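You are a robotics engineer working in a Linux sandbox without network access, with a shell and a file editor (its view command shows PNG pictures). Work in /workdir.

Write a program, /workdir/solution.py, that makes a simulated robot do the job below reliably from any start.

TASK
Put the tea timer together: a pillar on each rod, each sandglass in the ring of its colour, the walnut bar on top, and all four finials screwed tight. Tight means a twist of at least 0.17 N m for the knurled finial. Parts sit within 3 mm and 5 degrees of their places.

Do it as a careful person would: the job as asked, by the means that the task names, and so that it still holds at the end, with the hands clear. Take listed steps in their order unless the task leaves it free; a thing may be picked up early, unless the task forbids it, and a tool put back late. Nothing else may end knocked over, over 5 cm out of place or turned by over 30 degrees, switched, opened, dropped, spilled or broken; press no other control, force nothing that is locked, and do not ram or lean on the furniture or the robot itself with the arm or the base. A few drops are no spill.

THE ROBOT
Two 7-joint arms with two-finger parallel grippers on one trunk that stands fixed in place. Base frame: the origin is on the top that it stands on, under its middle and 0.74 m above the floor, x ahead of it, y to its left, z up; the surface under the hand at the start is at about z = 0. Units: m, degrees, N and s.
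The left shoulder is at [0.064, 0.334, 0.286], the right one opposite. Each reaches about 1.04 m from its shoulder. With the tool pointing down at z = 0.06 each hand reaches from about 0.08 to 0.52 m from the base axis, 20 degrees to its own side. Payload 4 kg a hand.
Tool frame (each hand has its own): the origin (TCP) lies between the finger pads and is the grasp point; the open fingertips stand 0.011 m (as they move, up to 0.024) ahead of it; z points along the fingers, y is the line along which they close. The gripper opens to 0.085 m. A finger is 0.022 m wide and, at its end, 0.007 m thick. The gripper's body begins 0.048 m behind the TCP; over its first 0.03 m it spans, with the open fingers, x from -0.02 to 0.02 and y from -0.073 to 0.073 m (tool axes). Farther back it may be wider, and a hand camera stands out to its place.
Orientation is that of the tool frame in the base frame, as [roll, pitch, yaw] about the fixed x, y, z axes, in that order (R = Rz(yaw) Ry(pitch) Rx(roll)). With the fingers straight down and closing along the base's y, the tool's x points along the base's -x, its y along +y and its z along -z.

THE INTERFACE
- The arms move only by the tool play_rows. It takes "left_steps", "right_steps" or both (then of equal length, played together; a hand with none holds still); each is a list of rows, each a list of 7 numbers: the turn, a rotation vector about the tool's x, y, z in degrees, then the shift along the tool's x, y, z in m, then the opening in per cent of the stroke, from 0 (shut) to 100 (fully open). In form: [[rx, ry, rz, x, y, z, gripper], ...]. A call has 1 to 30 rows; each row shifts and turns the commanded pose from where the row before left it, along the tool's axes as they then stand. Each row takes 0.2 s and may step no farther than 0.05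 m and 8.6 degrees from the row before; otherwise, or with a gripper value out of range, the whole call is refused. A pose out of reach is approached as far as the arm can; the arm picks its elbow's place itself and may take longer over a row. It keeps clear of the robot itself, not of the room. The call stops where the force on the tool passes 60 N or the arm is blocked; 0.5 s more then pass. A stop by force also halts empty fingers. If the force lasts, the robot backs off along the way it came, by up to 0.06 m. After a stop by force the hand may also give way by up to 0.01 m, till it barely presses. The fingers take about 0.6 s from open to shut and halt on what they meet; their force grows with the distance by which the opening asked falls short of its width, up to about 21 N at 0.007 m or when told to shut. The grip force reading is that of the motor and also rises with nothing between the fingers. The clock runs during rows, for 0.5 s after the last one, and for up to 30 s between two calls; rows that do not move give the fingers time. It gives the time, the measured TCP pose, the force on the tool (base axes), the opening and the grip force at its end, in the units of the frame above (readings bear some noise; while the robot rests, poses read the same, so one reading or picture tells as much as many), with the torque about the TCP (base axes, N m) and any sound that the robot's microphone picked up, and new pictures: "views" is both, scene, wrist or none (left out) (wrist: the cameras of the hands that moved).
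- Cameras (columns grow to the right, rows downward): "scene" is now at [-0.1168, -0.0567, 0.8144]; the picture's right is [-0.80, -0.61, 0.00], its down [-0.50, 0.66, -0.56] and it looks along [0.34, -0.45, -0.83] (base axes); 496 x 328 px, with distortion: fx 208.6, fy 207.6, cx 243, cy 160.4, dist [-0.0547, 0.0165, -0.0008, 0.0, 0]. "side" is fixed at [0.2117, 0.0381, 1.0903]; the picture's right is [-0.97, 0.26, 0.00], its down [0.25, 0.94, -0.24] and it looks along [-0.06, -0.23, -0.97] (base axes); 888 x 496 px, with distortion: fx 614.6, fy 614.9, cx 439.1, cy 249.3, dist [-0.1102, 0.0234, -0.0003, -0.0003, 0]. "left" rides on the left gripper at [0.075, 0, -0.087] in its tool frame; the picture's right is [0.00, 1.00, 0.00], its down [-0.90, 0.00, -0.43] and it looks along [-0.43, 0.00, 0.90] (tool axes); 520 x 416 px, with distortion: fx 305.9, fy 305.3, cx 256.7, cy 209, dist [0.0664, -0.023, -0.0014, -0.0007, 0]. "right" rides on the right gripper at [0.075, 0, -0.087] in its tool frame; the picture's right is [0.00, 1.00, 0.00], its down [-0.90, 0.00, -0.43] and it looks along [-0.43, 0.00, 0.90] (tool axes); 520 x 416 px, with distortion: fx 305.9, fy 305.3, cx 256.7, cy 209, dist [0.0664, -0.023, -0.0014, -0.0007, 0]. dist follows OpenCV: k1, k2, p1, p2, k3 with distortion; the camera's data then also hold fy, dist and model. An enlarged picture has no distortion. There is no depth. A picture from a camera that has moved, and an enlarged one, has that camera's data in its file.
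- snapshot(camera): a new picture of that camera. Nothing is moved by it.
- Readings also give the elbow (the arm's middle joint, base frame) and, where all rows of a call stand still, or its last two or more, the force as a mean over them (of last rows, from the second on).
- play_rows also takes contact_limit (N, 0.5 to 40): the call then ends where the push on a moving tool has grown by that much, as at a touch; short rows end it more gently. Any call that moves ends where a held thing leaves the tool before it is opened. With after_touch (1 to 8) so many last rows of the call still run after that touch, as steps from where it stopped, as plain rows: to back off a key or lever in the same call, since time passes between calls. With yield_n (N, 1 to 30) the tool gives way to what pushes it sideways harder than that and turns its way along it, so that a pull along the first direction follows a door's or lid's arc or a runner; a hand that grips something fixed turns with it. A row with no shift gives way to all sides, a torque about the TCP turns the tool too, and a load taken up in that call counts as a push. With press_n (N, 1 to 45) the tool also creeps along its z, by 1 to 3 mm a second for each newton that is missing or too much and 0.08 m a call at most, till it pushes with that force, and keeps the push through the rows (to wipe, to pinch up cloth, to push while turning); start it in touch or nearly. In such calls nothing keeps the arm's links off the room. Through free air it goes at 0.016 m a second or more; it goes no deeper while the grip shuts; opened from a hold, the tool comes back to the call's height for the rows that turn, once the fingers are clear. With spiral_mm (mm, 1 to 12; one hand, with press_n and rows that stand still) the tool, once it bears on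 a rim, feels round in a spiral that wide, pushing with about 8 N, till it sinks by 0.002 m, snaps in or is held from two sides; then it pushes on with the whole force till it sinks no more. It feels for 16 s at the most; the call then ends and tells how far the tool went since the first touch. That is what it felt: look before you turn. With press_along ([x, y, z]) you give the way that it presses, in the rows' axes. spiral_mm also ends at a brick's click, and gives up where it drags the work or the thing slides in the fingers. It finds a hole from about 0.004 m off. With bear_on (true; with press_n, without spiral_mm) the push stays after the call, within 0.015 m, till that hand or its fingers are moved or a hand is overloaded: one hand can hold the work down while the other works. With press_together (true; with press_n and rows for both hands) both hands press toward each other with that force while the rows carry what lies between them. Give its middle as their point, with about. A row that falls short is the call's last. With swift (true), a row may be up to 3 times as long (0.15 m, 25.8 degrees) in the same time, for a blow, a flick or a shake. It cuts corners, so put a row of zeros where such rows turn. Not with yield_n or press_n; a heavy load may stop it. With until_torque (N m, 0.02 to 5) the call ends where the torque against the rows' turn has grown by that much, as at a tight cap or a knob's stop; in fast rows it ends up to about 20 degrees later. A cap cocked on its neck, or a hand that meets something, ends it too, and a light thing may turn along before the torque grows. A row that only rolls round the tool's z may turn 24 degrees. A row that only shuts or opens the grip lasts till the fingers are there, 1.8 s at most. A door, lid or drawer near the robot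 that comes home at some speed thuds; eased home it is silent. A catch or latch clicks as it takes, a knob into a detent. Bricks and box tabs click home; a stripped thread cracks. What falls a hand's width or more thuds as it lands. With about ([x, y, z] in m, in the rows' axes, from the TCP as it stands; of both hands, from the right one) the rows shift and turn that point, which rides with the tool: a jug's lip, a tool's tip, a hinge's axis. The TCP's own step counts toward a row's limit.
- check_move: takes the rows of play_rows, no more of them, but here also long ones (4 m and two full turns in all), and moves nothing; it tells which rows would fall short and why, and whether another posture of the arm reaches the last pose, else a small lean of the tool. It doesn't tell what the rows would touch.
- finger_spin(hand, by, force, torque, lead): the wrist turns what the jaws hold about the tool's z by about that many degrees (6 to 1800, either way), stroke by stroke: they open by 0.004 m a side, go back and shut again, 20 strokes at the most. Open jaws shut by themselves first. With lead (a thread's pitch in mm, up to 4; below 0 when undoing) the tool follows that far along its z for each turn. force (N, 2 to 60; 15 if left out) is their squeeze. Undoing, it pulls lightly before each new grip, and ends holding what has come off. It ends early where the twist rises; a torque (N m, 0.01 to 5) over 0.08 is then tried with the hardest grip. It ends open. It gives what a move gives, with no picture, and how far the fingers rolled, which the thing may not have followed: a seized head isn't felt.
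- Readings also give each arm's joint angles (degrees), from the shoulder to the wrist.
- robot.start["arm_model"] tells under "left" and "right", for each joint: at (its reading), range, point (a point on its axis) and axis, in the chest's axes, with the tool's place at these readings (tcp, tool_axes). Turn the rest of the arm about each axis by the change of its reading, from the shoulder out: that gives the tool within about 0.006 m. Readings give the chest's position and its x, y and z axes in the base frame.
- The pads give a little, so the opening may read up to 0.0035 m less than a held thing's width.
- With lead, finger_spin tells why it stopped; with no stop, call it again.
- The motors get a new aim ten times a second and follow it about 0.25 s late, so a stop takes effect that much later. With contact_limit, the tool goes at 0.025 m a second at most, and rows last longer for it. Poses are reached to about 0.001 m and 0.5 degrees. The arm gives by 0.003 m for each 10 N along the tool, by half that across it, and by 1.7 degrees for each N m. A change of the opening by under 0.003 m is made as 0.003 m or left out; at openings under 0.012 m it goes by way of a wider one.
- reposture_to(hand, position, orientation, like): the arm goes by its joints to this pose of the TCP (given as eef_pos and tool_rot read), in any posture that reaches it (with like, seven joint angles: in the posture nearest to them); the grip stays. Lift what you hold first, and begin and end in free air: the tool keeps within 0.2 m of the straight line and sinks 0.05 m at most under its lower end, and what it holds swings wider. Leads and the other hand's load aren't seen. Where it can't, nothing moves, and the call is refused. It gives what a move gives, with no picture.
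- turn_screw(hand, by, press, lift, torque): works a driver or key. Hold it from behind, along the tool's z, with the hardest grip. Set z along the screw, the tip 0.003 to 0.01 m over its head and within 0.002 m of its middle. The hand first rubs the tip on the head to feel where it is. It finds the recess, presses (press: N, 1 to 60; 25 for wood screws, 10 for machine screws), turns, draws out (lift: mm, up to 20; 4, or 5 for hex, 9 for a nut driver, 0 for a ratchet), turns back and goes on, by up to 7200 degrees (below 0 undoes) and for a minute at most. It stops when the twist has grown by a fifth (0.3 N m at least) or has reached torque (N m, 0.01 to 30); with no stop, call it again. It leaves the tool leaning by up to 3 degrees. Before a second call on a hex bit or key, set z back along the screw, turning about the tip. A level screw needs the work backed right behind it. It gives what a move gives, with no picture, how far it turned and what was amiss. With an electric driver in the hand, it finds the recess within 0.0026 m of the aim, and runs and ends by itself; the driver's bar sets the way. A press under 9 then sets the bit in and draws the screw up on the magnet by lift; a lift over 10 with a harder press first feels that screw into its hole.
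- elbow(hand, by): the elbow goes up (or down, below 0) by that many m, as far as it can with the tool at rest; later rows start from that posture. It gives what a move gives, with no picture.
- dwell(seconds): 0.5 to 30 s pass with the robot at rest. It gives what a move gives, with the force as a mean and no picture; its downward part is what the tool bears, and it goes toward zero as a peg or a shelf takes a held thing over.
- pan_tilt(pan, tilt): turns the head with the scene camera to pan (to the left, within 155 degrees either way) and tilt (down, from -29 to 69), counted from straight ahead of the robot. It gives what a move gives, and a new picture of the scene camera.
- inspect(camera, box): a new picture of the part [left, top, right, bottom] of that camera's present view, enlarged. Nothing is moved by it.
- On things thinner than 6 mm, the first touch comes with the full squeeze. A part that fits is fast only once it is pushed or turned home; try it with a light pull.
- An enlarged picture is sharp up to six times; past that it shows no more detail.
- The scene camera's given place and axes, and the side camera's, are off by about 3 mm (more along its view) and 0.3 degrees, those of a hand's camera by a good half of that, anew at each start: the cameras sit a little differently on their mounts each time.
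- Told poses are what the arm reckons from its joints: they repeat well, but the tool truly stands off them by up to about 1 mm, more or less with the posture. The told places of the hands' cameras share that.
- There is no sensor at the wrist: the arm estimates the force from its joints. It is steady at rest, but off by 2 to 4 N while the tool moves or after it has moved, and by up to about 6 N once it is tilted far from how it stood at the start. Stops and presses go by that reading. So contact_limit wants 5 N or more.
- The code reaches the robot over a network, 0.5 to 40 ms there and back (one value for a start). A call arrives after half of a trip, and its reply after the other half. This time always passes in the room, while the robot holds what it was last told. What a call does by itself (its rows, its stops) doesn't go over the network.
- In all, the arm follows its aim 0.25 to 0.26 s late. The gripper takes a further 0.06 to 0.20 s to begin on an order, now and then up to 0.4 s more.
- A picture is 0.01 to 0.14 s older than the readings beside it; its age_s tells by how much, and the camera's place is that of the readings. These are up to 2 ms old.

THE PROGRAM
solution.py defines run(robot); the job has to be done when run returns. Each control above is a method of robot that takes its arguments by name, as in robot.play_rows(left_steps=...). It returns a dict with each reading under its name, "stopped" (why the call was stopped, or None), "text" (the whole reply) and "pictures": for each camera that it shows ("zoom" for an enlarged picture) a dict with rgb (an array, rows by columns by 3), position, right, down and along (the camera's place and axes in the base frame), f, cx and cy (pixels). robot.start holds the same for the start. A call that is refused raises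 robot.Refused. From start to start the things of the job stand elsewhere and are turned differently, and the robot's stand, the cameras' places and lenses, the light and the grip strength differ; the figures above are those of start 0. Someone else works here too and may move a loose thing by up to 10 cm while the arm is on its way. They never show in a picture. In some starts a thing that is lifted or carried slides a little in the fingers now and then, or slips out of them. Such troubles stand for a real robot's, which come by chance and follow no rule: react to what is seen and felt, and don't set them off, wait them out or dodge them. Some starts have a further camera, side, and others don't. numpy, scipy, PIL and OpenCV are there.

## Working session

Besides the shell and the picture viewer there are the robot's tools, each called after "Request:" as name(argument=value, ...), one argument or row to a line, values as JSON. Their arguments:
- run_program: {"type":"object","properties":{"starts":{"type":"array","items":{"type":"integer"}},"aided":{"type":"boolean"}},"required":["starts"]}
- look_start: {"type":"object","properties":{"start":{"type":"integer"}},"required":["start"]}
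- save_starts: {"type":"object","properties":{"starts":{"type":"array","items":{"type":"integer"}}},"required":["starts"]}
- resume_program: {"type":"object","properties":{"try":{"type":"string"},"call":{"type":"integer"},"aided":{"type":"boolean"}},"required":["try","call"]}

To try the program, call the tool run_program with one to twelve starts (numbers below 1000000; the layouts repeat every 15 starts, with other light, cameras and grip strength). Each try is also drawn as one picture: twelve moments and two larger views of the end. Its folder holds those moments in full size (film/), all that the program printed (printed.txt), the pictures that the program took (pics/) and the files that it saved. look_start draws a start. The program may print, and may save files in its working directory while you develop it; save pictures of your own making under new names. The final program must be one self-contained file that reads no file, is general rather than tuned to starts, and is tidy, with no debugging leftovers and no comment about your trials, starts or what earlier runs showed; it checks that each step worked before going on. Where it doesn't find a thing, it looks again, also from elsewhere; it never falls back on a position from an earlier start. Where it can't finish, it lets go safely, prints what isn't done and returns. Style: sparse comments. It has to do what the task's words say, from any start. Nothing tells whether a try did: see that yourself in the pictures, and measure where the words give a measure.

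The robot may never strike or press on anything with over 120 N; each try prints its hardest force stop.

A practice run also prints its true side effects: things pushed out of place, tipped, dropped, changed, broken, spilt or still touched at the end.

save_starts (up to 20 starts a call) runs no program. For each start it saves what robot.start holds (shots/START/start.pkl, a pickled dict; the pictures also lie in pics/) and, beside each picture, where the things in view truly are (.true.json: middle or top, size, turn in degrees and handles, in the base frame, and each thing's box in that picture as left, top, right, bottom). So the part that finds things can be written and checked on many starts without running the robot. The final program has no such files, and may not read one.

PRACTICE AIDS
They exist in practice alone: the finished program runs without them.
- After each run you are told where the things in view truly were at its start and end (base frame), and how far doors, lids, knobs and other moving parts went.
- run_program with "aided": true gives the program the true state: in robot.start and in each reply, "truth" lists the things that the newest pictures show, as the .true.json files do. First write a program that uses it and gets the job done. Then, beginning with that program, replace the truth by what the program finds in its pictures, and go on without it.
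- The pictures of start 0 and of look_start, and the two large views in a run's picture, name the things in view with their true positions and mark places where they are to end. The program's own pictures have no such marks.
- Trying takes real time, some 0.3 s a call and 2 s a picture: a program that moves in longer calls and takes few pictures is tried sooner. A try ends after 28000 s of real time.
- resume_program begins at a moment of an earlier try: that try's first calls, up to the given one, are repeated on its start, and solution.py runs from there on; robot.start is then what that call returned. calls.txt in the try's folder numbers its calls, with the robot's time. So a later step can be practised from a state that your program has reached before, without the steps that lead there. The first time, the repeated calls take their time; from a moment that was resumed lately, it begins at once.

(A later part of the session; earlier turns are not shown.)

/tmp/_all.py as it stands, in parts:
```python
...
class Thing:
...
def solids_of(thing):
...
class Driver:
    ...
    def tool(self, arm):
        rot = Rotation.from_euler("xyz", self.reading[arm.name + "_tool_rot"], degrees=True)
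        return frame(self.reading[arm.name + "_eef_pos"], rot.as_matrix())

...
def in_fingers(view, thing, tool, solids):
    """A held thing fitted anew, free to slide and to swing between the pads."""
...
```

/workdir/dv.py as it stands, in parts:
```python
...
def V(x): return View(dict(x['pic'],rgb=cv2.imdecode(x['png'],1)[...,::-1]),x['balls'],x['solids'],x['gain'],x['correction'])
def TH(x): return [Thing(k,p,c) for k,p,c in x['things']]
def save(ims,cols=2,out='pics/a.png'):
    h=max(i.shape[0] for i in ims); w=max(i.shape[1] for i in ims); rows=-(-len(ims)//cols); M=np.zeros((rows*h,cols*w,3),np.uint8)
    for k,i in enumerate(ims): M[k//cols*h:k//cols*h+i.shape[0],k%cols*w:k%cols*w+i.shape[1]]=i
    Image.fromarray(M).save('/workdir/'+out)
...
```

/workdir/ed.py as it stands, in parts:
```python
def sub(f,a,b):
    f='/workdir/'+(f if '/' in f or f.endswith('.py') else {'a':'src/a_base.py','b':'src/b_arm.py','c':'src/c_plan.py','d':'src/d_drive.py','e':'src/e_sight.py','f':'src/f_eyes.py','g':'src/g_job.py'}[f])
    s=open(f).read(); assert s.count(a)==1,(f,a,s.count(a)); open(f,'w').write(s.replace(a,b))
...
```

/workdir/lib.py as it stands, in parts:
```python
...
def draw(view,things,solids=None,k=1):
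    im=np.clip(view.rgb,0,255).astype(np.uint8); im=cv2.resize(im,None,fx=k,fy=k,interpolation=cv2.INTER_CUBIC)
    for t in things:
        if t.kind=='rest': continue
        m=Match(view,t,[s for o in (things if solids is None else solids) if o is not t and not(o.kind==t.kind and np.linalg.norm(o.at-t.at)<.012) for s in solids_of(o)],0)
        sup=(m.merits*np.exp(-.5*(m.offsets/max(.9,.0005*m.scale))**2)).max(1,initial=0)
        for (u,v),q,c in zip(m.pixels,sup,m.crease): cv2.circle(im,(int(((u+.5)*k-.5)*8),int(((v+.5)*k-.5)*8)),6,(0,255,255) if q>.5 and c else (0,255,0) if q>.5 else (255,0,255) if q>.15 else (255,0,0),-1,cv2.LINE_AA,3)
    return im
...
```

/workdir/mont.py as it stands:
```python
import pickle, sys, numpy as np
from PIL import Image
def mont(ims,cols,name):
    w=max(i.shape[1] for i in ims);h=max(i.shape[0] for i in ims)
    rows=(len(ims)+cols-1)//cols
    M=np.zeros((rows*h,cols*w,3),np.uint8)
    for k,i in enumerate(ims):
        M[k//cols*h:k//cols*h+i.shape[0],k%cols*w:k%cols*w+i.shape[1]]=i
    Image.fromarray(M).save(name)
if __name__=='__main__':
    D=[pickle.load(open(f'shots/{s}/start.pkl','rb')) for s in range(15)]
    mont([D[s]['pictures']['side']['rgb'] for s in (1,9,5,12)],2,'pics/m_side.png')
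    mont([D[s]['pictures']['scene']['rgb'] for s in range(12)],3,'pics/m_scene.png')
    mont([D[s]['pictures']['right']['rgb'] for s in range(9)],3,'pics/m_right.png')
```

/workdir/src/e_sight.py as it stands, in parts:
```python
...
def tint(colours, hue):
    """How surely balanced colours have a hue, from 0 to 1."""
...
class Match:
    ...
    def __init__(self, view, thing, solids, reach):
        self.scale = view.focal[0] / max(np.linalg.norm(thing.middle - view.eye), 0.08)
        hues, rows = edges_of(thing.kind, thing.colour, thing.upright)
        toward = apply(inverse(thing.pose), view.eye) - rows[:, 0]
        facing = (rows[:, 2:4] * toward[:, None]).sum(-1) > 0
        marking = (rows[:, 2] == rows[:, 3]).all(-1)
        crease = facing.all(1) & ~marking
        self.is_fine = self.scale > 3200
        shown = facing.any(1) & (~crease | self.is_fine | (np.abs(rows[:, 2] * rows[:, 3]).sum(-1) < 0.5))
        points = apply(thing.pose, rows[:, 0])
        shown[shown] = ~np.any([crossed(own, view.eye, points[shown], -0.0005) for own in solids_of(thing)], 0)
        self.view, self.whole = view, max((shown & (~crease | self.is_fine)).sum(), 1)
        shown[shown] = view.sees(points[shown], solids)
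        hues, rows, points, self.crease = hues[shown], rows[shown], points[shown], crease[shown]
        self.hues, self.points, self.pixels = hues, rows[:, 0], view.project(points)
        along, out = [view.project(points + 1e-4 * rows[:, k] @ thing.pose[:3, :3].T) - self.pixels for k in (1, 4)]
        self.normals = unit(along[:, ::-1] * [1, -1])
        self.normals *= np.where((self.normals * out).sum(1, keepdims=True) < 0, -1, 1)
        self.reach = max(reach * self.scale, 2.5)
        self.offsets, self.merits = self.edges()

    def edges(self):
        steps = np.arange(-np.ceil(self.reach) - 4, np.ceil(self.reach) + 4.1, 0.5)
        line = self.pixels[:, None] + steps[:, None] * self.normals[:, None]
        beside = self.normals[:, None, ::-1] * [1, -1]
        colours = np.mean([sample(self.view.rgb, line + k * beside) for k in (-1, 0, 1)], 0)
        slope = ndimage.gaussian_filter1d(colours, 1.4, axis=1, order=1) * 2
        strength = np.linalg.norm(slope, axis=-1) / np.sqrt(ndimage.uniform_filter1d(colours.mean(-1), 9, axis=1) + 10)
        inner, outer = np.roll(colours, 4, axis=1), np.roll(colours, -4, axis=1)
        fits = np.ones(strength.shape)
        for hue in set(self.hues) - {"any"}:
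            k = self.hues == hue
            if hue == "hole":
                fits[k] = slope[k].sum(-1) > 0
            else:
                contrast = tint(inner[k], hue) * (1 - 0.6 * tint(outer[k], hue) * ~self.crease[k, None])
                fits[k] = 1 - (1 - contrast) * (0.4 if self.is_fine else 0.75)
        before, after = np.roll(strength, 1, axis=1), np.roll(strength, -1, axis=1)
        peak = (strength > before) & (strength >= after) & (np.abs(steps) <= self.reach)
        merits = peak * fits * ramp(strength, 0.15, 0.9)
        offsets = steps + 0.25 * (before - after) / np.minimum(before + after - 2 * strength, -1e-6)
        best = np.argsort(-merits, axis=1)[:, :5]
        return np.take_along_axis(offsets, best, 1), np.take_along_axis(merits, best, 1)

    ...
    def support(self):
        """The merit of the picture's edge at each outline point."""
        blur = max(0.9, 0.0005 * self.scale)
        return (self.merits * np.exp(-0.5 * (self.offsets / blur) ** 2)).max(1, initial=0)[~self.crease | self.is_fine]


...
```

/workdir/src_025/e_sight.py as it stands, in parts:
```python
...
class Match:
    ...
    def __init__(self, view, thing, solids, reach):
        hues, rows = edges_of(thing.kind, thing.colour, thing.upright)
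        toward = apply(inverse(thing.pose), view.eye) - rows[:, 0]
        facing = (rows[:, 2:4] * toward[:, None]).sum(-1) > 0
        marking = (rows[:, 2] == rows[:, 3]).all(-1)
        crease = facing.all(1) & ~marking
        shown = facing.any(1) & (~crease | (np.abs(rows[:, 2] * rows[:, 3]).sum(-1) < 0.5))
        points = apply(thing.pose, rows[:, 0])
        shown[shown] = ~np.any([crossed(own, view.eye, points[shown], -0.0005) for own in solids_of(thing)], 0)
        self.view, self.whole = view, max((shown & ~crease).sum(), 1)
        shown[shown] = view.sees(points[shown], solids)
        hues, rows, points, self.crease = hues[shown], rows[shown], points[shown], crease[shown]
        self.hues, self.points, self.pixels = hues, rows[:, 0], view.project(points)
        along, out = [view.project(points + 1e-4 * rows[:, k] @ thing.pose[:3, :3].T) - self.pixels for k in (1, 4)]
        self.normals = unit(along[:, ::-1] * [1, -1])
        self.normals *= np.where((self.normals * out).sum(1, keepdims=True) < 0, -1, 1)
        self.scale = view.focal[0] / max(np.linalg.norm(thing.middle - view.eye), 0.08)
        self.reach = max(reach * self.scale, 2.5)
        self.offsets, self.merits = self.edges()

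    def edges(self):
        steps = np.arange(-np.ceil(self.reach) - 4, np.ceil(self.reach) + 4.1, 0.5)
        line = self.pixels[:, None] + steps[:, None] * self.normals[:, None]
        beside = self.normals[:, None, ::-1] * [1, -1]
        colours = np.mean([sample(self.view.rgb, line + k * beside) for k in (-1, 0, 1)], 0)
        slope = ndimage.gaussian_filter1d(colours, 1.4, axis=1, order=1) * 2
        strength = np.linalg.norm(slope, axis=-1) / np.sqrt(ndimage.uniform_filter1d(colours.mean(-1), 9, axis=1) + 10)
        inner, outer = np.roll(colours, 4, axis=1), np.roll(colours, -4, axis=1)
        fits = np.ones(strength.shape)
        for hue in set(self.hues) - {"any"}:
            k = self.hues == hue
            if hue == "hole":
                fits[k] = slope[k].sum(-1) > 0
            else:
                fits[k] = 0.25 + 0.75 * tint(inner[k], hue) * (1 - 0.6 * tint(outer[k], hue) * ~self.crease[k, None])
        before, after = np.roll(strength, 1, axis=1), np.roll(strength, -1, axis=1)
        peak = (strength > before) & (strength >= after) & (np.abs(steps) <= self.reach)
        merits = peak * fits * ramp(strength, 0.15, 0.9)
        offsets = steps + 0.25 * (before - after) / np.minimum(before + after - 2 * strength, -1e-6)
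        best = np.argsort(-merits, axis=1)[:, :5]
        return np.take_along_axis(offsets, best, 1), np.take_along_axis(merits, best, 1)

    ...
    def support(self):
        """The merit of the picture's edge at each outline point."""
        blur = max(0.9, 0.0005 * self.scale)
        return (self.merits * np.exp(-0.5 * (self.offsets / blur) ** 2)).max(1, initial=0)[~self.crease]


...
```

```bash
cd /workdir && cat src/d_drive.py && cat tail.py && cat t41.py && cat b.sh && cat ed.py
```

```text
# ---------------------------------------------------------------- driving the robot

class Blocked(Trouble):
    """The arm cannot take the planned way."""


class Driver:
    """Moves the arms and keeps track of what they were told and what they hold."""

    def __init__(self, robot, space):
        self.robot, self.space, self.reading = robot, space, robot.start
        self.aim = {arm: self.tool(arm) for arm in space.arms}
        self.opening = {arm: 100.0 for arm in space.arms}
        self.held, self.squeeze, self.mishap = {}, {}, None

    def call(self, control, **arguments):
        try:
            reply = getattr(self.robot, control)(**arguments)
        except self.robot.Refused as refusal:
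            raise Blocked(f"{control} was refused: {refusal}") from None
        if "left_eef_pos" in reply:
            self.reading = reply
        return reply

    def tool(self, arm):
        rot = Rotation.from_euler("xyz", self.reading[arm.name + "_tool_rot"], degrees=True)
        return frame(self.reading[arm.name + "_eef_pos"], rot.as_matrix())

    def gap(self, arm):
        return self.reading[arm.name + "_finger_gap"]

    def hand(self, arm):
        balls = hand_balls(self.gap(arm))
        if arm in self.held:
            thing, grasp = self.held[arm]
            balls = np.concatenate([balls, moved_balls(grasp, load_balls(thing.kind))])
        return balls

    def balls(self, arm):
        return np.concatenate(arm.body(arm.joints(self.reading), self.hand(arm)))

    def check_hold(self, arm):
        if arm in self.held:
            thing, grasp = self.held[arm]
            thing.pose = self.tool(arm) @ grasp
            if self.gap(arm) < 0.008 or "left the tool" in (self.reading["stopped"] or ""):
                del self.held[arm]
                self.lose(thing)
                raise Trouble(f"the {thing.name} slipped out of the fingers")

    def lose(self, thing):
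        self.space.things.remove(thing)
        self.mishap = thing.middle * [1, 1, 0]

    def steps(self, arm, poses, pace):
        """Rows that lead through the poses, and the pose that each of them ends at."""
        rows, ends, at = [], [], self.aim[arm]
        for pose in poses:
            spin = Rotation.from_matrix(at[:3, :3].T @ pose[:3, :3]).as_rotvec()
            way = pose[:3, 3] - at[:3, 3]
            count = int(max(np.linalg.norm(way) / pace, np.linalg.norm(spin) / 0.1)) + 1
            for _ in range(count):
                step = np.r_[at[:3, :3].T @ way, spin] / count
                rows.append([*np.degrees(step[3:]).tolist(), *step[:3].tolist(), self.opening[arm]])
                at = at @ nudge(step)
                ends.append(at)
        return rows, ends

    def can_follow(self, arm, poses):
        rows = self.steps(arm, poses, 0.045)[0][:30]
        return "short" not in self.call("check_move", **{arm.name + "_steps": rows})["text"]

    def follow(self, arm, poses, pace=0.025, touch=None):
        """Moves in straight lines through the poses; tells whether it got to the last unhindered."""
        rows, ends = self.steps(arm, poses, pace)
        options = {"contact_limit": touch} if touch else {}
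        for first in range(0, len(rows), 30):
            reply = self.call("play_rows", **{arm.name + "_steps": rows[first:first + 30]}, **options)
            trail = np.array([self.aim[arm]] + ends[first:first + 30])
            self.aim[arm] = trail[-1]
            if reply["stopped"]:
                on_trail = "measured one" not in reply["stopped"]
                self.aim[arm] = nearest_on(trail, self.tool(arm)) if on_trail else self.tool(arm)
            self.check_hold(arm)
            if reply["stopped"]:
                return False
        return True

    def glide(self, arm, poses):
        """Moves gently through what should be free air."""
        if not self.follow(arm, poses, 0.01, touch=12):
            self.space.refused.append((arm, poses[0]))
            raise Trouble(f"the {arm.name} hand met something on its way")

    def miss(self, arm, pose):
        return pose[:3, 3] - self.tool(arm)[:3, 3]

    def settle(self, arm, pose, within=0.0004):
        """Trims the aim until the tool stands at the pose; returns the trim."""
        for _ in range(3):
            miss = self.miss(arm, pose)
            if np.hypot(*miss[:2]) < within:
                break
            self.follow(arm, [shifted(self.aim[arm], 0.7 * np.clip(miss, -0.003, 0.003))])
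        return self.aim[arm][:3, 3] - pose[:3, 3]

    def grip(self, arm, gap):
        self.opening[arm] = float(np.clip(100 * gap / STROKE, 0, 100))
        self.call("play_rows", **{arm.name + "_steps": [[0, 0, 0, 0, 0, 0, self.opening[arm]]]})

    def check_width(self, arm, kind, suspect=None):
        if abs(self.gap(arm) + 0.001 - WIDTH[kind]) > 0.004:
            raise Trouble(f"the fingers did not close on the {kind}", suspect)
        self.squeeze[arm] = self.reading[arm.name + "_gripper_force"]

    def release(self, arm, gap):
        self.held.pop(arm, None)
        self.grip(arm, gap)

    def feel_in(self, arm):
        """Feels round for the hole under the held thing."""
        self.call("play_rows", **{arm.name + "_steps": [[0] * 7] * 3}, press_n=8, spiral_mm=3,
                  press_along=(-self.aim[arm][2, :3]).tolist())
        self.aim[arm] = self.tool(arm)
        self.check_hold(arm)

    def roll(self, arm, angle):
        """Rolls the hand about its own axis."""
        count = int(abs(angle) / 0.4) + 1
        row = [0, 0, np.degrees(angle) / count, 0, 0, 0, self.opening[arm]]
        if self.call("play_rows", **{arm.name + "_steps": [row] * count})["stopped"]:
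            self.aim[arm] = self.tool(arm)
            raise Trouble(f"the {arm.name} hand could not turn")
        self.aim[arm] = self.aim[arm] @ frame(rot=turn(2, angle))

    def roll_back(self, arm, pose):
        """Rolls the open, upright hand anticlockwise to the pose."""
        self.roll(arm, 0.5 - (heading(pose) - heading(self.aim[arm]) + 0.5) % (2 * np.pi))
        self.follow(arm, [pose])

    def wind(self, arm, pose, angle, dip=0.0):
        """One quick clockwise stroke on a finial, with the fingers lower than the pose by dip."""
        self.roll_back(arm, pose)
        if dip:
            self.follow(arm, [shifted(pose, -dip * UP)])
        self.grip(arm, 0)
        self.check_width(arm, "finial")
        self.roll(arm, angle)
        self.grip(arm, open_gap("finial"))
        if dip:
            self.follow(arm, [shifted(self.aim[arm], dip * UP)])

    def twist(self, arm, pose, angle, torque):
        """One clockwise stroke that feels the twist; tells whether it rose to the torque."""
        self.roll_back(arm, pose)
        reply = self.call("finger_spin", hand=arm.name, by=np.degrees(angle), torque=torque)
        self.aim[arm], self.opening[arm] = self.tool(arm), 100 * self.gap(arm) / STROKE
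        return "torque" in (reply["stopped"] or "")

    def rise(self, arm):
        """Takes the hand and its load straight up out of the things."""
        balls = moved_balls(self.aim[arm], self.hand(arm))
        up = CARRY_LEVEL - lowest(balls)
        if up > 0.01:
            self.follow(arm, [shifted(self.aim[arm], up * UP)], touch=15)

    def repose(self, arm, q, pose=None):
        pose = arm.forward(q)[2] if pose is None else pose
        angles = Rotation.from_matrix(pose[:3, :3]).as_euler("xyz", degrees=True)
        reply = self.call("reposture_to", hand=arm.name, position=pose[:3, 3].tolist(),
                          orientation=angles.tolist(), like=np.degrees(q * arm.signs).tolist())
        self.aim[arm] = self.tool(arm) if reply["stopped"] else pose
        self.check_hold(arm)
        if reply["stopped"]:
            self.space.refused.append((arm, pose))
            raise Trouble(reply["stopped"])

    def way_to(self, arm, q):
        space = self.space
        solids = space.solids([self.held[arm][0]] if arm in self.held else [])
        return space.route(arm, arm.joints(self.reading), q, self.hand(arm), solids, self.balls(space.other(arm)))

    def go(self, arm, path, pose=None):
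        """Goes through the postures in legs short enough for the tool to keep near a straight line and a load to tip little."""
        postures = []
        self.space.trodden[arm] += path[:-1]
        for a, b in zip(path, path[1:]):
            tipping = np.linalg.norm(np.subtract(*arm.forward(np.array([a, b]))[2][:, 2, :3])) * (arm in self.held)
            postures += list(np.linspace(a, b, 2 + int(max(np.abs(b - a)[:6].max(), 3 * tipping)))[1:])
        for q in postures[:-1]:
            self.repose(arm, q)
        self.repose(arm, postures[-1], pose)

    def park(self, arm, avoid, spare):
        avoid = np.concatenate([avoid, self.balls(self.space.other(arm))])
        for q in self.space.parkings(arm, arm.joints(self.reading), self.hand(arm), avoid, spare):
            path = self.way_to(arm, q)
            if path:
                self.go(arm, path)
                return True
        return False

    def bulk(self, arm, postures):
        return np.concatenate(arm.body(np.array(postures), self.hand(arm)), -2).reshape(-1, 4)

    def make_room(self, arm, poses, anyway=False):
        """Has the other arm make way if it stands near the way through these poses."""
        other, stations = self.space.other(arm), arm.solve(poses)[0]
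        avoid, spare = self.bulk(arm, stations), self.bulk(arm, sweep([arm.joints(self.reading), *stations])[::3])
        if anyway or ball_distance(self.balls(other)[2:], spare) < ARM_GAP + 0.025:
            if not self.park(other, avoid, spare):
                self.park(arm, other.column, other.column + [0.15, 0, 0.1, 0.3])
                self.park(other, avoid, spare)

    def travel(self, arm, poses):
        """Goes through the free air to the first pose, with room for the rest."""
        q = arm.solve(poses[0])[0]
        for anyway in (False, True):
            self.make_room(arm, poses, anyway)
            path = self.way_to(arm, q)
            if path:
                return self.go(arm, path, poses[0])
        raise Blocked(f"the {arm.name} arm has no clear way")


def nearest_on(trail, pose):
    """The pose on a trail of poses that lies nearest to the given one."""
    starts, ways = trail[:-1, :3, 3], np.diff(trail[:, :3, 3], axis=0)
    shares = np.clip(((pose[:3, 3] - starts) * ways).sum(1) / np.maximum((ways ** 2).sum(1), 1e-12), 0, 1)
    points = starts + shares[:, None] * ways
    k = np.linalg.norm(points - pose[:3, 3], axis=1).argmin()
    return frame(points[k], trail[k + int(shares[k] > 0.5), :3, :3])


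# ================================================================ DEV TAIL
import pickle, time, traceback, functools
np.set_printoptions(precision=4, suppress=True, linewidth=200)
LOG = open('log.txt', 'w'); SHOTS = []; DEV = dict(n=0, depth=0, tag='', truth=None, job=None, events=[])
def log(*a): print('  ' * DEV['depth'] + ' '.join(str(x) for x in a), file=LOG, flush=True)
def event(*a): DEV['events'].append(f"{DEV['n']}:" + ' '.join(str(x) for x in a)); log('EVENT', *a)
def brief(x):
    if isinstance(x, Thing): return f"<{x.name} {x.at.round(4)} tilt {np.degrees(np.arccos(np.clip(x.pose[2,2],-1,1))):.1f} yaw {np.degrees(heading(x.pose)):.1f} sc {x.score:.2f}/{x.seen:.2f}>"
    if isinstance(x, Arm): return x.name
    if isinstance(x, Transfer): return f"plan({x.arm.name},cost {x.cost:.1f},lean {np.degrees(np.arccos(-x.pick.poses[-1][2,2].clip(-1,1))):.0f})"
    if isinstance(x, Stop): return f"stop({x.poses[-1][:3,3].round(3)},cost {x.cost:.1f})"
    if isinstance(x, Slot): return f"slot({x.kind},{x.seat[0]})"
    if isinstance(x, View): return f"view{getattr(x,'no','')}"
    if isinstance(x, np.ndarray): return str(x[..., :3, 3].reshape(-1, 3)[-1].round(4)) if x.shape[-2:] == (4, 4) else str(x.round(4)) if x.size < 8 else '[..]'
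    if isinstance(x, (list, tuple)): return '(' + ', '.join(map(brief, x[:6])) + ')'
    if isinstance(x, float): return f'{x:.4f}'
    return '' if callable(x) else str(x)
def traced(owner, name, opening=True, show=lambda r: True):
    f = owner[name] if isinstance(owner, dict) else getattr(owner, name)
    def g(*a, **k):
        args = ', '.join(brief(x) for x in a[0 if isinstance(owner, dict) else 1:]); t0 = time.process_time()
        if opening: log(f'> {name}({args})')
        DEV['depth'] += 1; old = DEV['tag']; DEV['tag'] = name
        try: r = f(*a, **k)
        except Trouble as e:
            DEV['depth'] -= 1; log(f'< {name} raised {e!r}')
            if not getattr(e, 'told', 0): e.told = 1; event(type(e).__name__, str(e)[:110])
            raise
        finally: DEV['tag'] = old
        DEV['depth'] -= 1; dt = time.process_time() - t0
        if (r is not None or not opening) and show(r): log(f"< {name}{'' if opening else '('+args+')'} = {brief(r)}" + (f' [{dt:.1f}s]' if dt > 1 else ''))
        return r
    if isinstance(owner, dict): owner[name] = g
    else: setattr(owner, name, g)
_call = Driver.call
def call(s, control, **a):
    try: r = _call(s, control, **a)
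    except Blocked as e: log('REFUSED', control, a if control != 'play_rows' else '', e); raise
    DEV['n'] += 1
    h = 'left' if ('left_steps' in a or a.get('hand') == 'left') else 'right'
    ex = [l for l in r['text'].split('\n') if not l.startswith(('time_s', 'left_', 'right_', 'chest', 'head', 'left joints', 'right joints'))]
    if 'left_eef_pos' in r:
        log(DEV['n'], control, h[0], r['time_s'], r[h + '_eef_pos'], r[h + '_tool_rot'], 'F', r[h + '_ft_force'], 'T', r[h + '_torque'][2], 'gap', r[h + '_finger_gap'], 'gf', r[h + '_gripper_force'], {k: round(float(v), 2) for k, v in a.items() if k in ('contact_limit', 'by', 'torque', 'spiral_mm')} or '', ex or '', r[h + '_joint angles'] if control in ('reposture_to', 'finger_spin') else '')
        if 'spiral_mm' in a: event('spiral')
    elif control == 'check_move' and 'short' in r['text']: log(DEV['n'], control, ex)
    if r.get('truth') is not None: DEV['truth'] = r['truth']
    return r
Driver.call = call
_view = Eyes.view
def view(s, camera, picture):
    v = _view(s, camera, picture); v.no = len(SHOTS); d = s.drive
    ok, jpg = cv2.imencode('.jpg', np.ascontiguousarray(picture['rgb'][..., ::-1]), [cv2.IMWRITE_JPEG_QUALITY, 94, cv2.IMWRITE_JPEG_SAMPLING_FACTOR, cv2.IMWRITE_JPEG_SAMPLING_FACTOR_444])
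    SHOTS.append(dict(n=DEV['n'], tag=DEV['tag'], camera=camera, png=jpg, pic={k: x for k, x in picture.items() if k != 'rgb'}, balls=v.balls, solids=v.solids, gain=np.median(s.gains[camera], 0), correction=s.corrections[camera].copy(), truth=DEV['truth'],
        things=[(t.kind, t.pose.copy(), t.colour) for t in s.space.things], held={a.name: (t.kind, t.colour, g) for a, (t, g) in d.held.items()}, tools={a.name: d.tool(a) for a in s.space.arms}))
    log(f"view{v.no} call {DEV['n']} {camera}"); return v
Eyes.view = view
_track = Eyes.track
def track(s, v, t):
    before = t.pose; f = refit(v, t, s.space.solids([t]), 0.004); r = _track(s, v, t); d = t.at - before[:3, 3]
    log(f"track {t.name} {r} sc {f.score:.2f}/{f.seen:.2f} at {t.at.round(4)} d {(d*1e3).round(1)} tilt {np.degrees(np.arccos(t.pose[2,2].clip(-1,1))):.1f}" + (f" yaw {np.degrees(heading(t.pose)):.2f}" if t.kind in ('base', 'bar', 'holder') else ''))
    if np.linalg.norm(d) > 0.015: event('moved', t.name, before[:3, 3].round(3), d.round(3))
    return r
Eyes.track = track
_gauge = Eyes.gauge
def gauge(s, arm, v):
    t, g0 = s.drive.held[arm]; r = _gauge(s, arm, v); g = s.drive.held[arm][1]; f = rated(v, t, s.space.solids([t]))
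    d = (g - g0)[:3, 3] * 1e3; rot = np.degrees(Rotation.from_matrix(g[:3, :3] @ g0[:3, :3].T).as_rotvec())
    log(f"gauge {t.name} {r} sc {f.score:.2f}/{f.seen:.2f} foot {(g[:3,3]*1e3).round(1)} d {d.round(1)} rot {rot.round(1)}")
    if np.linalg.norm(d) > 2.5 or np.abs(rot).max() > 3 or not r: event('gauge', t.name, r, d.round(1), rot.round(0))
    return r
Eyes.gauge = gauge
_cal = Eyes.calibrate
def calibrate(s, arm, base):
    _cal(s, arm, base); c = s.corrections[arm.name]; log('correction', arm.name, (c[:3, 3] * 1e3).round(2), np.degrees(Rotation.from_matrix(c[:3, :3]).as_rotvec()).round(2), brief(base))
Eyes.calibrate = calibrate
_take_in = Eyes.take_in
def take_in(s, v):
    old = list(s.space.things); t0 = time.process_time(); _take_in(s, v)
    for t in s.space.things:
        if t not in old: log('NEW', brief(t))
    log('missing', s.missing(), 'clutter', s.space.clutter.n, f'[{time.process_time()-t0:.1f}s]')
Eyes.take_in = take_in
_lower = Job.lower
def lower(s, arm, seat):
    r = _lower(s, arm, seat); log('lowered', r, (s.drive.miss(arm, seat) * -1e3).round(1))
    if r > SEATED: event('jam', s.drive.held[arm][0].name, round(-s.drive.miss(arm, seat)[2] * 1e3, 1))
    return r
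Job.lower = lower
def true_yaw(d, arm):
    if DEV['truth'] is None: return ''
    T = _call(d, 'snapshot', camera=arm.name).get('truth') or []; DEV['n'] += 1; p = d.tool(arm)[:3, 3]
    return [(t['yaw'], t['centre'][2]) for t in T if 'finial' in t['name'] and np.hypot(*(p - t['centre'])[:2]) < 0.02] + [t['yaw'] for t in T if 'timer base' in t['name']]
_twist, _wind = Driver.twist, Driver.wind
def twist(s, arm, pose, angle, torque):
    a = true_yaw(s, arm); r = _twist(s, arm, pose, angle, torque); log('TWIST', arm.name, torque, r, round(s.reading['fingers rolled']), a, true_yaw(s, arm)); DEV['tw'] = DEV.get('tw', '') + (f'{torque} ' if r else '.'); return r
def wind(s, arm, pose, angle, dip=0.0):
    _wind(s, arm, pose, angle, dip)
    if dip: log('PRESSED', true_yaw(s, arm))
Driver.twist, Driver.wind = twist, wind
for n in ('choose', 'take', 'put', 'insert', 'confirm', 'screw', 'doubt', 'sight_base', 'recover', 'let_go', 'approach', 'shove', 'set_aside'): traced(Job, n)
for n in ('search', 'look_at', 'calibrate', 'rummage'): traced(Eyes, n)
_unearth, _piece = unearth, Eyes.piece_together
def unearth(*a):
    DEV['un'] = _unearth(*a); return DEV['un']
def piece_together(s, views, thing, near):
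    t0 = time.process_time(); n = len(s.space.things); DEV['un'] = []; _piece(s, views, thing, near)
    r = s.space.things[-1] if len(s.space.things) > n else max(DEV['un'], key=lambda t: t.score, default=None)
    log('UNEARTH', thing.name, [v.no for v in views], near.round(3), 'YES' if len(s.space.things) > n else 'no', r and f"sc {r.score:.2f} tilt {np.degrees(np.arccos(r.pose[2,2].clip(-1,1))):.0f}", true_near(r.middle if r else near, thing.kind))
Eyes.piece_together = piece_together
def true_near(p, kind):
    T = [t for t in DEV['truth'] or [] if {'glass': 'sandglass', 'bar': 'top bar', 'pillar': 'brass pillar'}.get(kind, kind) in t['name']]
    t = min(T, key=lambda t: np.linalg.norm(p - t['centre']), default=None)
    return t and f"true {t['centre']} tilt {t['tilt']} yaw {t['yaw']} err {((p - t['centre']) * 1e3).round(0)}"

for n in ('park',): traced(Driver, n)
traced(Driver, 'way_to', False, lambda r: r is None or len(r) > 2)
_recover, _choose = Job.recover, Job.choose
def recover(s, t):
    DEV['rec'] = DEV.get('rec', 0) + 1
    if DEV['rec'] > MAX_REC or s.drive.reading['time_s'] > 3600: raise KeyError('DEV GUARD ' + str(t))
    _recover(s, t)
def choose(s, loose, slots):
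    DEV['ch'] = DEV.get('ch', 0) + 1
    if DEV['ch'] > MAX_CH: raise KeyError('DEV GUARD too many choices')
    return _choose(s, loose, slots)
Job.recover, Job.choose, MAX_REC, MAX_CH = recover, choose, 8, 36
_run = run
def run(robot):
    if NO_SIDE: robot.start['pictures'].pop('side', None)
    try: _run(robot)
    except Exception: log(traceback.format_exc()); print(traceback.format_exc()[-700:])
    finally:
        pickle.dump(SHOTS, open('shots.pkl', 'wb')); print('calls', DEV['n'], 'cpu', round(time.process_time()), DEV.get('tw', '')); print('; '.join(DEV['events'])[:700])
NO_SIDE = False
from t40 import *
import glob
rng=np.random.default_rng(0); kind=sys.argv[1]
if kind=='bar':
    F=[dict(x,run=d[9:],next=S[i+1]['held'].get(x['camera'])) for d in sorted(glob.glob('runs/02[67]_*')) for S in [load(d[5:])] for i,x in enumerate(S[:-1]) if x['held'].get(x['camera'],[0])[0]=='bar' and x['tag'] in('take','put','insert')]
else: F=[x for s in series(kind) for x in s]
F=F[::int(sys.argv[2])]; bad=0; t0=time.time(); refs=[]
for x in F:
    k,c,g=x['next'] if x['next'] and x['tag']!='zseat' else x['held'][x['camera']]; tool=x['tools'][x['camera']]; v=V(x); t=Thing(k,tool@g,c)
    sol=[s for u in TH(x) if np.linalg.norm(u.middle-t.middle)>.012 or u.kind!=k for s in solids_of(u)]
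    ref=in_fingers(v,t,tool,sol); r0=rel(x,ref,g); refs.append((x['tag'],r0))
    if np.abs(r0[:4]).max()>2: print('ref off',x['run'],x.get('i'),x['tag'],r0.round(2))
    pads=frame(apply(tool,.01*UP),turn(2,np.arctan2(tool[1,1],tool[0,1])-np.pi/2)); d=rng.uniform(0,1)**2*SLIDE[k]*.9; a=rng.normal()*.08
    p=in_fingers(v,replace(t,pose=pads@inverse(frame(-d*UP,turn(1,a)))@inverse(pads)@t.pose),tool,sol); r=rel(x,p,inverse(tool)@ref.pose)
    if np.abs(r[:4]).max()>.8: bad+=1; print('miss',x['run'],x.get('i'),x['tag'],round(d*1e3),round(np.degrees(a)),r.round(2),round(ref.score,2))
print(kind,len(F),'bad',bad,'s/fit',round((time.time()-t0)/len(F)/2,2))
for tag in sorted({t for t,_ in refs}): a=np.array([r for t,r in refs if t==tag]); print(tag,np.median(a,0).round(2),'sd',a.std(0).round(2),'min',a[:,5:].min(0).round(2))
#!/bin/bash
# b.sh [final|noside]
cd /workdir
if [ "$1" = final ]; then cat src/*.py > solution.py; else cat src/*.py tail.py > solution.py; fi
[ "$1" = noside ] && echo "NO_SIDE = True" >> solution.py
[ -n "$2" ] && cat $2 >> solution.py
python3 -m py_compile solution.py && wc -l solution.py
def sub(f,a,b):
    f='/workdir/'+(f if '/' in f or f.endswith('.py') else {'a':'src/a_base.py','b':'src/b_arm.py','c':'src/c_plan.py','d':'src/d_drive.py','e':'src/e_sight.py','f':'src/f_eyes.py','g':'src/g_job.py'}[f])
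    s=open(f).read(); assert s.count(a)==1,(f,a,s.count(a)); open(f,'w').write(s.replace(a,b))
def span(f,a,b,new):
    """replace from the start of a up to (not including) b"""
    f='/workdir/'+(f if '/' in f or f.endswith('.py') else {'a':'src/a_base.py','b':'src/b_arm.py','c':'src/c_plan.py','d':'src/d_drive.py','e':'src/e_sight.py','f':'src/f_eyes.py','g':'src/g_job.py'}[f])
    s=open(f).read(); assert s.count(a)==1,(f,a,s.count(a)); i=s.index(a); j=s.index(b,i+1) if b else len(s); open(f,'w').write(s[:i]+new+s[j:])
```

```bash
cd /workdir && python3 - <<'E'
from ed import *
sub('e','''        self.is_fine = self.scale > 3200
        shown = facing.any(1) & (~crease | self.is_fine | (np.abs''','''        self.is_fine = self.scale > 3200
        shown = facing.any(1) & (~crease | (np.abs''')
sub('e','max((shown & (~crease | self.is_fine)).sum(), 1)','max((shown & ~crease).sum(), 1)')
sub('e','[~self.crease | self.is_fine]','[~self.crease]')
E
cat t40.py; cat devlib.py | head -50
```

```text
from dv import *
Z=pickle.load(open('zoom.pkl','rb')); G=Match.__init__.__globals__; orig=G['edges_of']
def model(rows):
    E=np.concatenate([[h]*len(p) for h,p in rows]),np.concatenate([p for _,p in rows]); G['edges_of']=lambda k,*a:E if k=='finial' else orig(k,*a)
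def rel(x,t,g0):
    tool=x['tools'][x['camera']]; t0=tool@g0; R=turn(2,np.arctan2(tool[1,1],tool[0,1])+np.pi/2)
    ax=t.pose[:3,2]@R; a0=t0[:3,2]@R
    return np.r_[(t.at-t0[:3,3])@R*1e3,np.degrees(ax-a0)[:2],t.score,t.seen]
def series(kind):
    out=[]
    for x in Z:
        k,c,g=x['held'][x['camera']]
        if k!=kind: continue
        if x['tag']=='ztake': out.append([])
        out[-1].append(x)
    return out
def main(kind,show):
    steps=[];first=[]
    for s in series(kind):
        g0=s[0]['held'][s[0]['camera']][2]; rs=[]
        for x in s:
            k,c,g=x['next'] if x['next'] and x['tag']!='zseat' else x['held'][x['camera']]; tool=x['tools'][x['camera']]; v=V(x); t=Thing(k,tool@g,c)
            pads=frame(apply(tool,.01*UP),turn(2,np.arctan2(tool[1,1],tool[0,1])-np.pi/2))
            t=max((fit(v,replace(t,pose=shifted(t.pose,d*UP)),[],(.002,.0005,.003,.01,.05,0),.003,pads) for d in(0,.002,-.002)),key=lambda t:t.score); rs.append(rel(x,t,g0))
        if show: print(s[0]['run'],s[0]['camera'][0],' | '.join(' '.join(f'{a:.1f}' for a in r[[0,1,2,3]])+f' {r[5]:.2f}' for r in rs))
        first.append(rs[0]); steps+=list(np.diff(rs[:3],axis=0))
    mad=lambda a:1.48*np.median(np.abs(a-np.median(a,0)),0)
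    print('first',np.median(first,0).round(2),mad(np.array(first)).round(2),'steps',mad(np.array(steps)).round(2))
if __name__=='__main__':
    model(lathe_edges('brass',[(.0126,0),(.0126,.013)])+circle_edges('any',.026*UP,.003)); main('finial',0)
    model(lathe_edges('any',[(.0126,0),(.0126,.013),(.0053,.0157),(.0075,.0206),(.003,.026)])+circle_edges('any',.026*UP,.003)); main('finial',0)
    model(lathe_edges('brass',[(.0126,0),(.0126,.013),(.0053,.0157),(.0075,.0206),(.003,.026)])+circle_edges('any',.026*UP,.003)); main('finial',1)
    main('pillar',1); main('glass',1)
import numpy as np, pickle, time
from scipy.spatial.transform import Rotation as Ro
np.set_printoptions(precision=4,suppress=True,linewidth=170)
def tool(yaw,tilt=0):
    "yaw: heading of the tool's x (camera side); tilt>0 leans the wrist toward the camera side"
    return Ro.from_euler('z',yaw,degrees=True)*Ro.from_euler('y',tilt,degrees=True)*Ro.from_euler('x',180,degrees=True)
class Dev:
    def __init__(s,robot):
        s.robot=robot; s.r=robot.start; s.g={'left':100,'right':100}
    def pose(s,h):
        return np.array(s.r[h+'_eef_pos']), Ro.from_euler('xyz',s.r[h+'_tool_rot'],degrees=True)
    def rows(s,h,p,R,g=None,step=0.045,start=None,deg=8):
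        p0,R0=start or s.pose(h); p=np.array(p,float)
        g=s.g[h] if g is None else g
        n=int(np.ceil(max(np.linalg.norm(p-p0)/step,np.degrees((R0.inv()*R).magnitude())/deg,1)))
        w=(R0.inv()*R).as_rotvec()/n
        out=[];Rc=R0
        for i in range(n):
            out.append(list(np.degrees(w))+list(Rc.inv().apply((p-p0)/n))+[g]); Rc=Rc*Ro.from_rotvec(w)
        return [[float(v) for v in x] for x in out]
    def play(s,h,rw,**k):
        s.r=s.robot.play_rows(**{h+'_steps':rw},**k); s.g[h]=rw[-1][6]; return s.r
    def show(s,h,tag=''):
        r=s.r
        print(tag,'t',r['time_s'],r[h+'_eef_pos'],r[h+'_tool_rot'],'F',r[h+'_ft_force'],'gap',r[h+'_finger_gap'],r[h+'_gripper_force'],'q',r[h+'_joint angles'],'stop',r['stopped'],s.extra(r))
    def extra(s,r):
        return [l for l in r['text'].split('\n') if not l.startswith(('time_s','left_','right_','chest','head','left joints','right joints'))]
    def move(s,h,p,R,g=None,step=0.045,quiet=False,**k):
        rw=s.rows(h,p,R,g,step)
        for i in range(0,len(rw),30): s.play(h,rw[i:i+30],**k)
        if not quiet: s.show(h,f'move {np.array(p)}')
        return s.r
    def grip(s,h,g,n=1):
        s.play(h,[[0,0,0,0,0,0,g]]*n); s.show(h,f'grip {g}')
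    def zoom(s,cam,pt,half,pic=None):
        pic=pic or s.robot.snapshot(camera=cam)['pictures'][cam]
        d=np.array(pt)-pic['position'];z=d@pic['along']
        u=pic['cx']+pic['f']*(d@pic['right'])/z; v=pic['cy']+pic['f']*(d@pic['down'])/z
        a=half*pic['f']/z; H,W=pic['rgb'].shape[:2]
        box=[int(max(0,u-a*W/H)),int(max(0,v-a)),int(min(W,u+a*W/H)),int(min(H,v+a))]
        return s.robot.inspect(camera=cam,box=box)['pictures']['zoom']
```

```bash
cd /workdir && cat dv.py lib.py | head -60; export OMP_NUM_THREADS=1 OPENBLAS_NUM_THREADS=1; (python3 t41.py glass 1 > /tmp/g.txt 2>&1 &) ; python3 t41.py finial 1 | tail -12; sleep 5; cat /tmp/g.txt | tail -30
```

```text
"""dev viewer: load(dir) -> list of shots; V(x) -> View; TH(x) -> things"""
from lib import *
def load(d): return pickle.load(open((d if d.startswith('/') else f'/workdir/runs/{d}')+'/shots.pkl','rb'))
def V(x): return View(dict(x['pic'],rgb=cv2.imdecode(x['png'],1)[...,::-1]),x['balls'],x['solids'],x['gain'],x['correction'])
def TH(x): return [Thing(k,p,c) for k,p,c in x['things']]
def save(ims,cols=2,out='pics/a.png'):
    h=max(i.shape[0] for i in ims); w=max(i.shape[1] for i in ims); rows=-(-len(ims)//cols); M=np.zeros((rows*h,cols*w,3),np.uint8)
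    for k,i in enumerate(ims): M[k//cols*h:k//cols*h+i.shape[0],k%cols*w:k%cols*w+i.shape[1]]=i
    Image.fromarray(M).save('/workdir/'+out)
def main():
    S=load(sys.argv[1]); ims=[]
    for a in sys.argv[2:]:
        mode=a.lstrip('0123456789-'); x=S[int(a[:len(a)-len(mode)])]; v=V(x)
        im=classes(v) if 'c' in mode else np.clip(v.rgb,0,255).astype(np.uint8) if 'r' in mode else draw(v,TH(x),k=2 if 'z' in mode else 1)
        if im.shape[1]>1100: im=cv2.resize(im,None,fx=1040/im.shape[1],fy=1040/im.shape[1],interpolation=cv2.INTER_AREA)
        ims.append(cv2.putText(np.ascontiguousarray(im),f"{a} {x['tag']} {x['camera']}",(4,14),0,.45,(255,255,0),1))
    save(ims,min(len(ims),3 if ims[0].shape[1]<600 else 2))
def refence(sp,g): sp.fence(np.reshape([(*t.middle,.13 if t.upright else min(g.depth(t),.2)) for t in sp.things],(-1,4)),g.edges())
def rebuild(run,i,S=None):
    """Space and Ground as at shot i"""
    S=S or load(run); st=start(int(run.split('start')[1])%15); sp=Space([Arm(h,st) for h in('left','right')],st); g=Ground(sp)
    mapped=[k for k in range(i+1) if S[k]['tag'] in('search','calibrate','rummage','look_at')]
    for k in mapped:
        v=V(S[k]); sp.things=TH(S[min(k+1,len(S)-1)])
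        if S[k]['camera']=='side': g.reset()
        g.vote(v); g.add(v); refence(sp,g)
    sp.things=TH(S[i]); sp.clutter=KDTree(g.clutter()); return sp,g
if __name__=='__main__': main()
import glob,pickle,json,re,sys,time
_src=''.join(open(f).read() for f in sorted(glob.glob('/workdir/src/*.py')))
open('/tmp/_all.py','w').write(_src)
exec(compile(_src,'/tmp/_all.py','exec'))
np.set_printoptions(precision=4,suppress=True,linewidth=170)
def start(s): return pickle.load(open(f'/workdir/shots/{s}/start.pkl','rb'))
from PIL import Image
from mont import mont
def shots(d):
    S=pickle.load(open(f'/workdir/runs/{d}/shots.pkl','rb'))
    F=sorted((f for f in glob.glob(f'/workdir/runs/{d}/pics/*.png') if '/000_' not in f),key=lambda f:int(f.split('/')[-1].split('_')[0]))
    for f,x in zip(F,S):
        for c,p in x['pic'].items():
            assert f.endswith(c+'.png'); x['file']=f; x['p']=p
    return S
def pic(x):
    return dict(x['p'],rgb=np.array(Image.open(x['file']).convert('RGB')))
def from_truth(t):
    n=t['name']; p=frame((*t['centre'][:2],t['foot_top_z'][0]),turn(2,np.radians(t['yaw'])))
    if n=='brass pillar': return Thing('pillar',p)
    if 'sandglass' in n: return Thing('glass',p,n.split()[0])
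    if 'finial' in n: return Thing('finial',p)
    if 'top bar' in n: return Thing('bar',p)
    if 'timer base' in n: return Thing('base',p)
    if n=='pillar holder': return Thing('holder',p@frame(rot=turn(2,np.pi/2)))
    if n=='bar rest': return Thing('rest',p)
def draw(view,things,solids=None,k=1):
    im=np.clip(view.rgb,0,255).astype(np.uint8); im=cv2.resize(im,None,fx=k,fy=k,interpolation=cv2.INTER_CUBIC)
    for t in things:
        if t.kind=='rest': continue
        m=Match(view,t,[s for o in (things if solids is None else solids) if o is not t and not(o.kind==t.kind and np.linalg.norm(o.at-t.at)<.012) for s in solids_of(o)],0)
        sup=(m.merits*np.exp(-.5*(m.offsets/max(.9,.0005*m.scale))**2)).max(1,initial=0)
miss start62 108 ztake 5 -1 [ 0.3  -0.03  0.86  0.88  0.05  0.76  0.83] 0.76
ref off start62 146 ztake [ 0.66 -0.08 -0.12 -2.1   0.05  0.83  0.74]
ref off start63 150 ztake [-0.13 -0.15 -0.63 -2.32  0.21  0.83  0.74]
miss start69 124 zseat 8 2 [-0.65  0.04 -0.33  3.35 -0.54  0.63  0.83] 0.72
finial 103 bad 2 s/fit 0.4
zinsert [ 0.56 -0.12  0.31 -0.8   0.05  0.79  0.76] sd [0.5  0.13 0.46 0.64 0.18 0.04 0.05] min [0.71 0.72]
zput [ 0.49 -0.15  0.1  -0.84  0.09  0.79  0.75] sd [0.41 0.12 0.35 0.57 0.18 0.04 0.05] min [0.68 0.74]
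zseat [ 0.24 -0.15  0.14 -0.41  0.1   0.77  0.75] sd [0.48 0.21 0.53 0.36 0.11 0.04 0.04] min [0.7  0.72]
ztake [ 0.28 -0.11  0.01 -0.59  0.07  0.81  0.74] sd [0.33 0.1  0.35 0.63 0.2  0.04 0.04] min [0.71 0.72]
```

```bash
cd /workdir && sleep 20; cat /tmp/g.txt | tail -40
```

```text
miss start62 70 zseat 8 4 [-3.88 -0.64 -0.23  2.45  0.46  0.66  0.46] 0.68
miss start63 76 zseat 11 -1 [ 4.05  0.2   0.58 -2.44 -0.21  0.72  0.41] 0.74
ref off start63 88 zseat [-2.65 -0.04  0.13  1.56 -0.05  0.73  0.35]
miss start63 88 zseat 20 7 [-0.05 -1.17 -0.    0.02  0.79  0.75  0.35] 0.73
miss start63 96 zput 8 4 [ 3.74  0.5  -0.06 -2.55 -0.34  0.67  0.8 ] 0.66
miss start63 100 zseat 1 9 [-10.39   0.45   0.97   7.24  -0.1    0.54   0.57] 0.6
miss start64 65 zput 14 -6 [-3.8  -0.49 -0.07  2.53  0.34  0.65  0.81] 0.64
miss start64 67 zinsert 17 3 [-0.29 -0.1  -0.91 -0.04  0.11  0.62  0.51] 0.62
miss start64 69 zseat 3 2 [-5.94  0.54  0.11  4.02 -0.37  0.56  0.4 ] 0.58
miss start64 81 zseat 0 -2 [ 3.76 -0.47  0.6  -2.24  0.28  0.64  0.42] 0.65
ref off start64 93 zseat [ 3.37  0.6   0.81 -1.48 -0.22  0.63  0.35]
miss start64 93 zseat 9 3 [-1.48 -0.25 -0.3   0.29  0.07  0.63  0.31] 0.63
miss start69 91 zseat 8 2 [-5.94  0.73 -0.52  3.53 -0.41  0.64  0.39] 0.67
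miss start69 101 zinsert 19 -3 [-1.93  0.13 -0.35  0.98 -0.11  0.64  0.31] 0.63
miss start69 103 zseat 16 3 [ 2.9   0.06  0.26 -1.86 -0.06  0.59  0.21] 0.57
ref off start71 70 zseat [-2.46  0.77 -0.35  1.09 -0.68  0.62  0.42]
miss start71 70 zseat 18 -4 [ 9.11 -0.25  1.42 -5.43  0.21  0.63  0.44] 0.62
ref off start71 82 zseat [-2.82 -0.15 -0.32  1.22 -0.13  0.6   0.42]
miss start71 82 zseat 2 2 [-0.49  0.87  0.01  0.33 -0.58  0.62  0.42] 0.6
miss start71 94 zseat 16 2 [-1.34  1.76 14.14  0.98 -1.09  0.47  0.25] 0.56
glass 72 bad 16 s/fit 0.64
zinsert [ 0.53 -0.08  0.24 -0.45  0.04  0.74  0.54] sd [0.51 0.21 0.35 0.41 0.13 0.06 0.08] min [0.62 0.32]
zput [ 0.48 -0.15  0.23 -0.5   0.05  0.8   0.82] sd [0.33 0.13 0.41 0.5  0.15 0.07 0.04] min [0.64 0.75]
zseat [ 0.44 -0.    0.3  -0.32 -0.05  0.64  0.39] sd [1.51 0.4  0.38 0.83 0.24 0.06 0.08] min [0.56 0.2 ]
ztake [ 0.41 -0.14  0.24 -0.31 -0.03  0.81  0.83] sd [0.29 0.16 0.34 0.55 0.19 0.04 0.03] min [0.72 0.78]
```

```bash
cd /workdir && python3 - <<'E'
from ed import *
sub('e','''        self.is_fine = self.scale > 3200
''','')
sub('e','''                contrast = tint(inner[k], hue) * (1 - 0.6 * tint(outer[k], hue) * ~self.crease[k, None])
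                fits[k] = 1 - (1 - contrast) * (0.4 if self.is_fine else 0.75)
''','''                fits[k] = 0.25 + 0.75 * tint(inner[k], hue) * (1 - 0.6 * tint(outer[k], hue) * ~self.crease[k, None])
''')
E
diff src/e_sight.py src_025/e_sight.py
cat > t42.py <<'E'
from t40 import *
ims=[]
for run,i in [('start63',96),('start64',65),('start69',101),('start62',70)]:
    x=[x for x in Z if x['run']==run and x.get('i')==i][0]
    k,c,g=x['next'] if x['next'] and x['tag']!='zseat' else x['held'][x['camera']]; tool=x['tools'][x['camera']]; v=V(x); t=Thing(k,tool@g,c)
    sol=[s for u in TH(x) if np.linalg.norm(u.middle-t.middle)>.012 or u.kind!=k for s in solids_of(u)]
    ref=in_fingers(v,t,tool,sol); print(v.size, ref.score)
    ims.append(draw(v,[ref],TH(x)))
save(ims,2)
E
python3 t42.py
```

```text
193d192
<         self.scale = view.focal[0] / max(np.linalg.norm(thing.middle - view.eye), 0.08)
208a208
>         self.scale = view.focal[0] / max(np.linalg.norm(thing.middle - view.eye), 0.08)
[520 417] 0.47652131032024647
[520 417] 0.48301753742787196
[520 417] 0.4668226402022938
[520 417] 0.613354625474097
```

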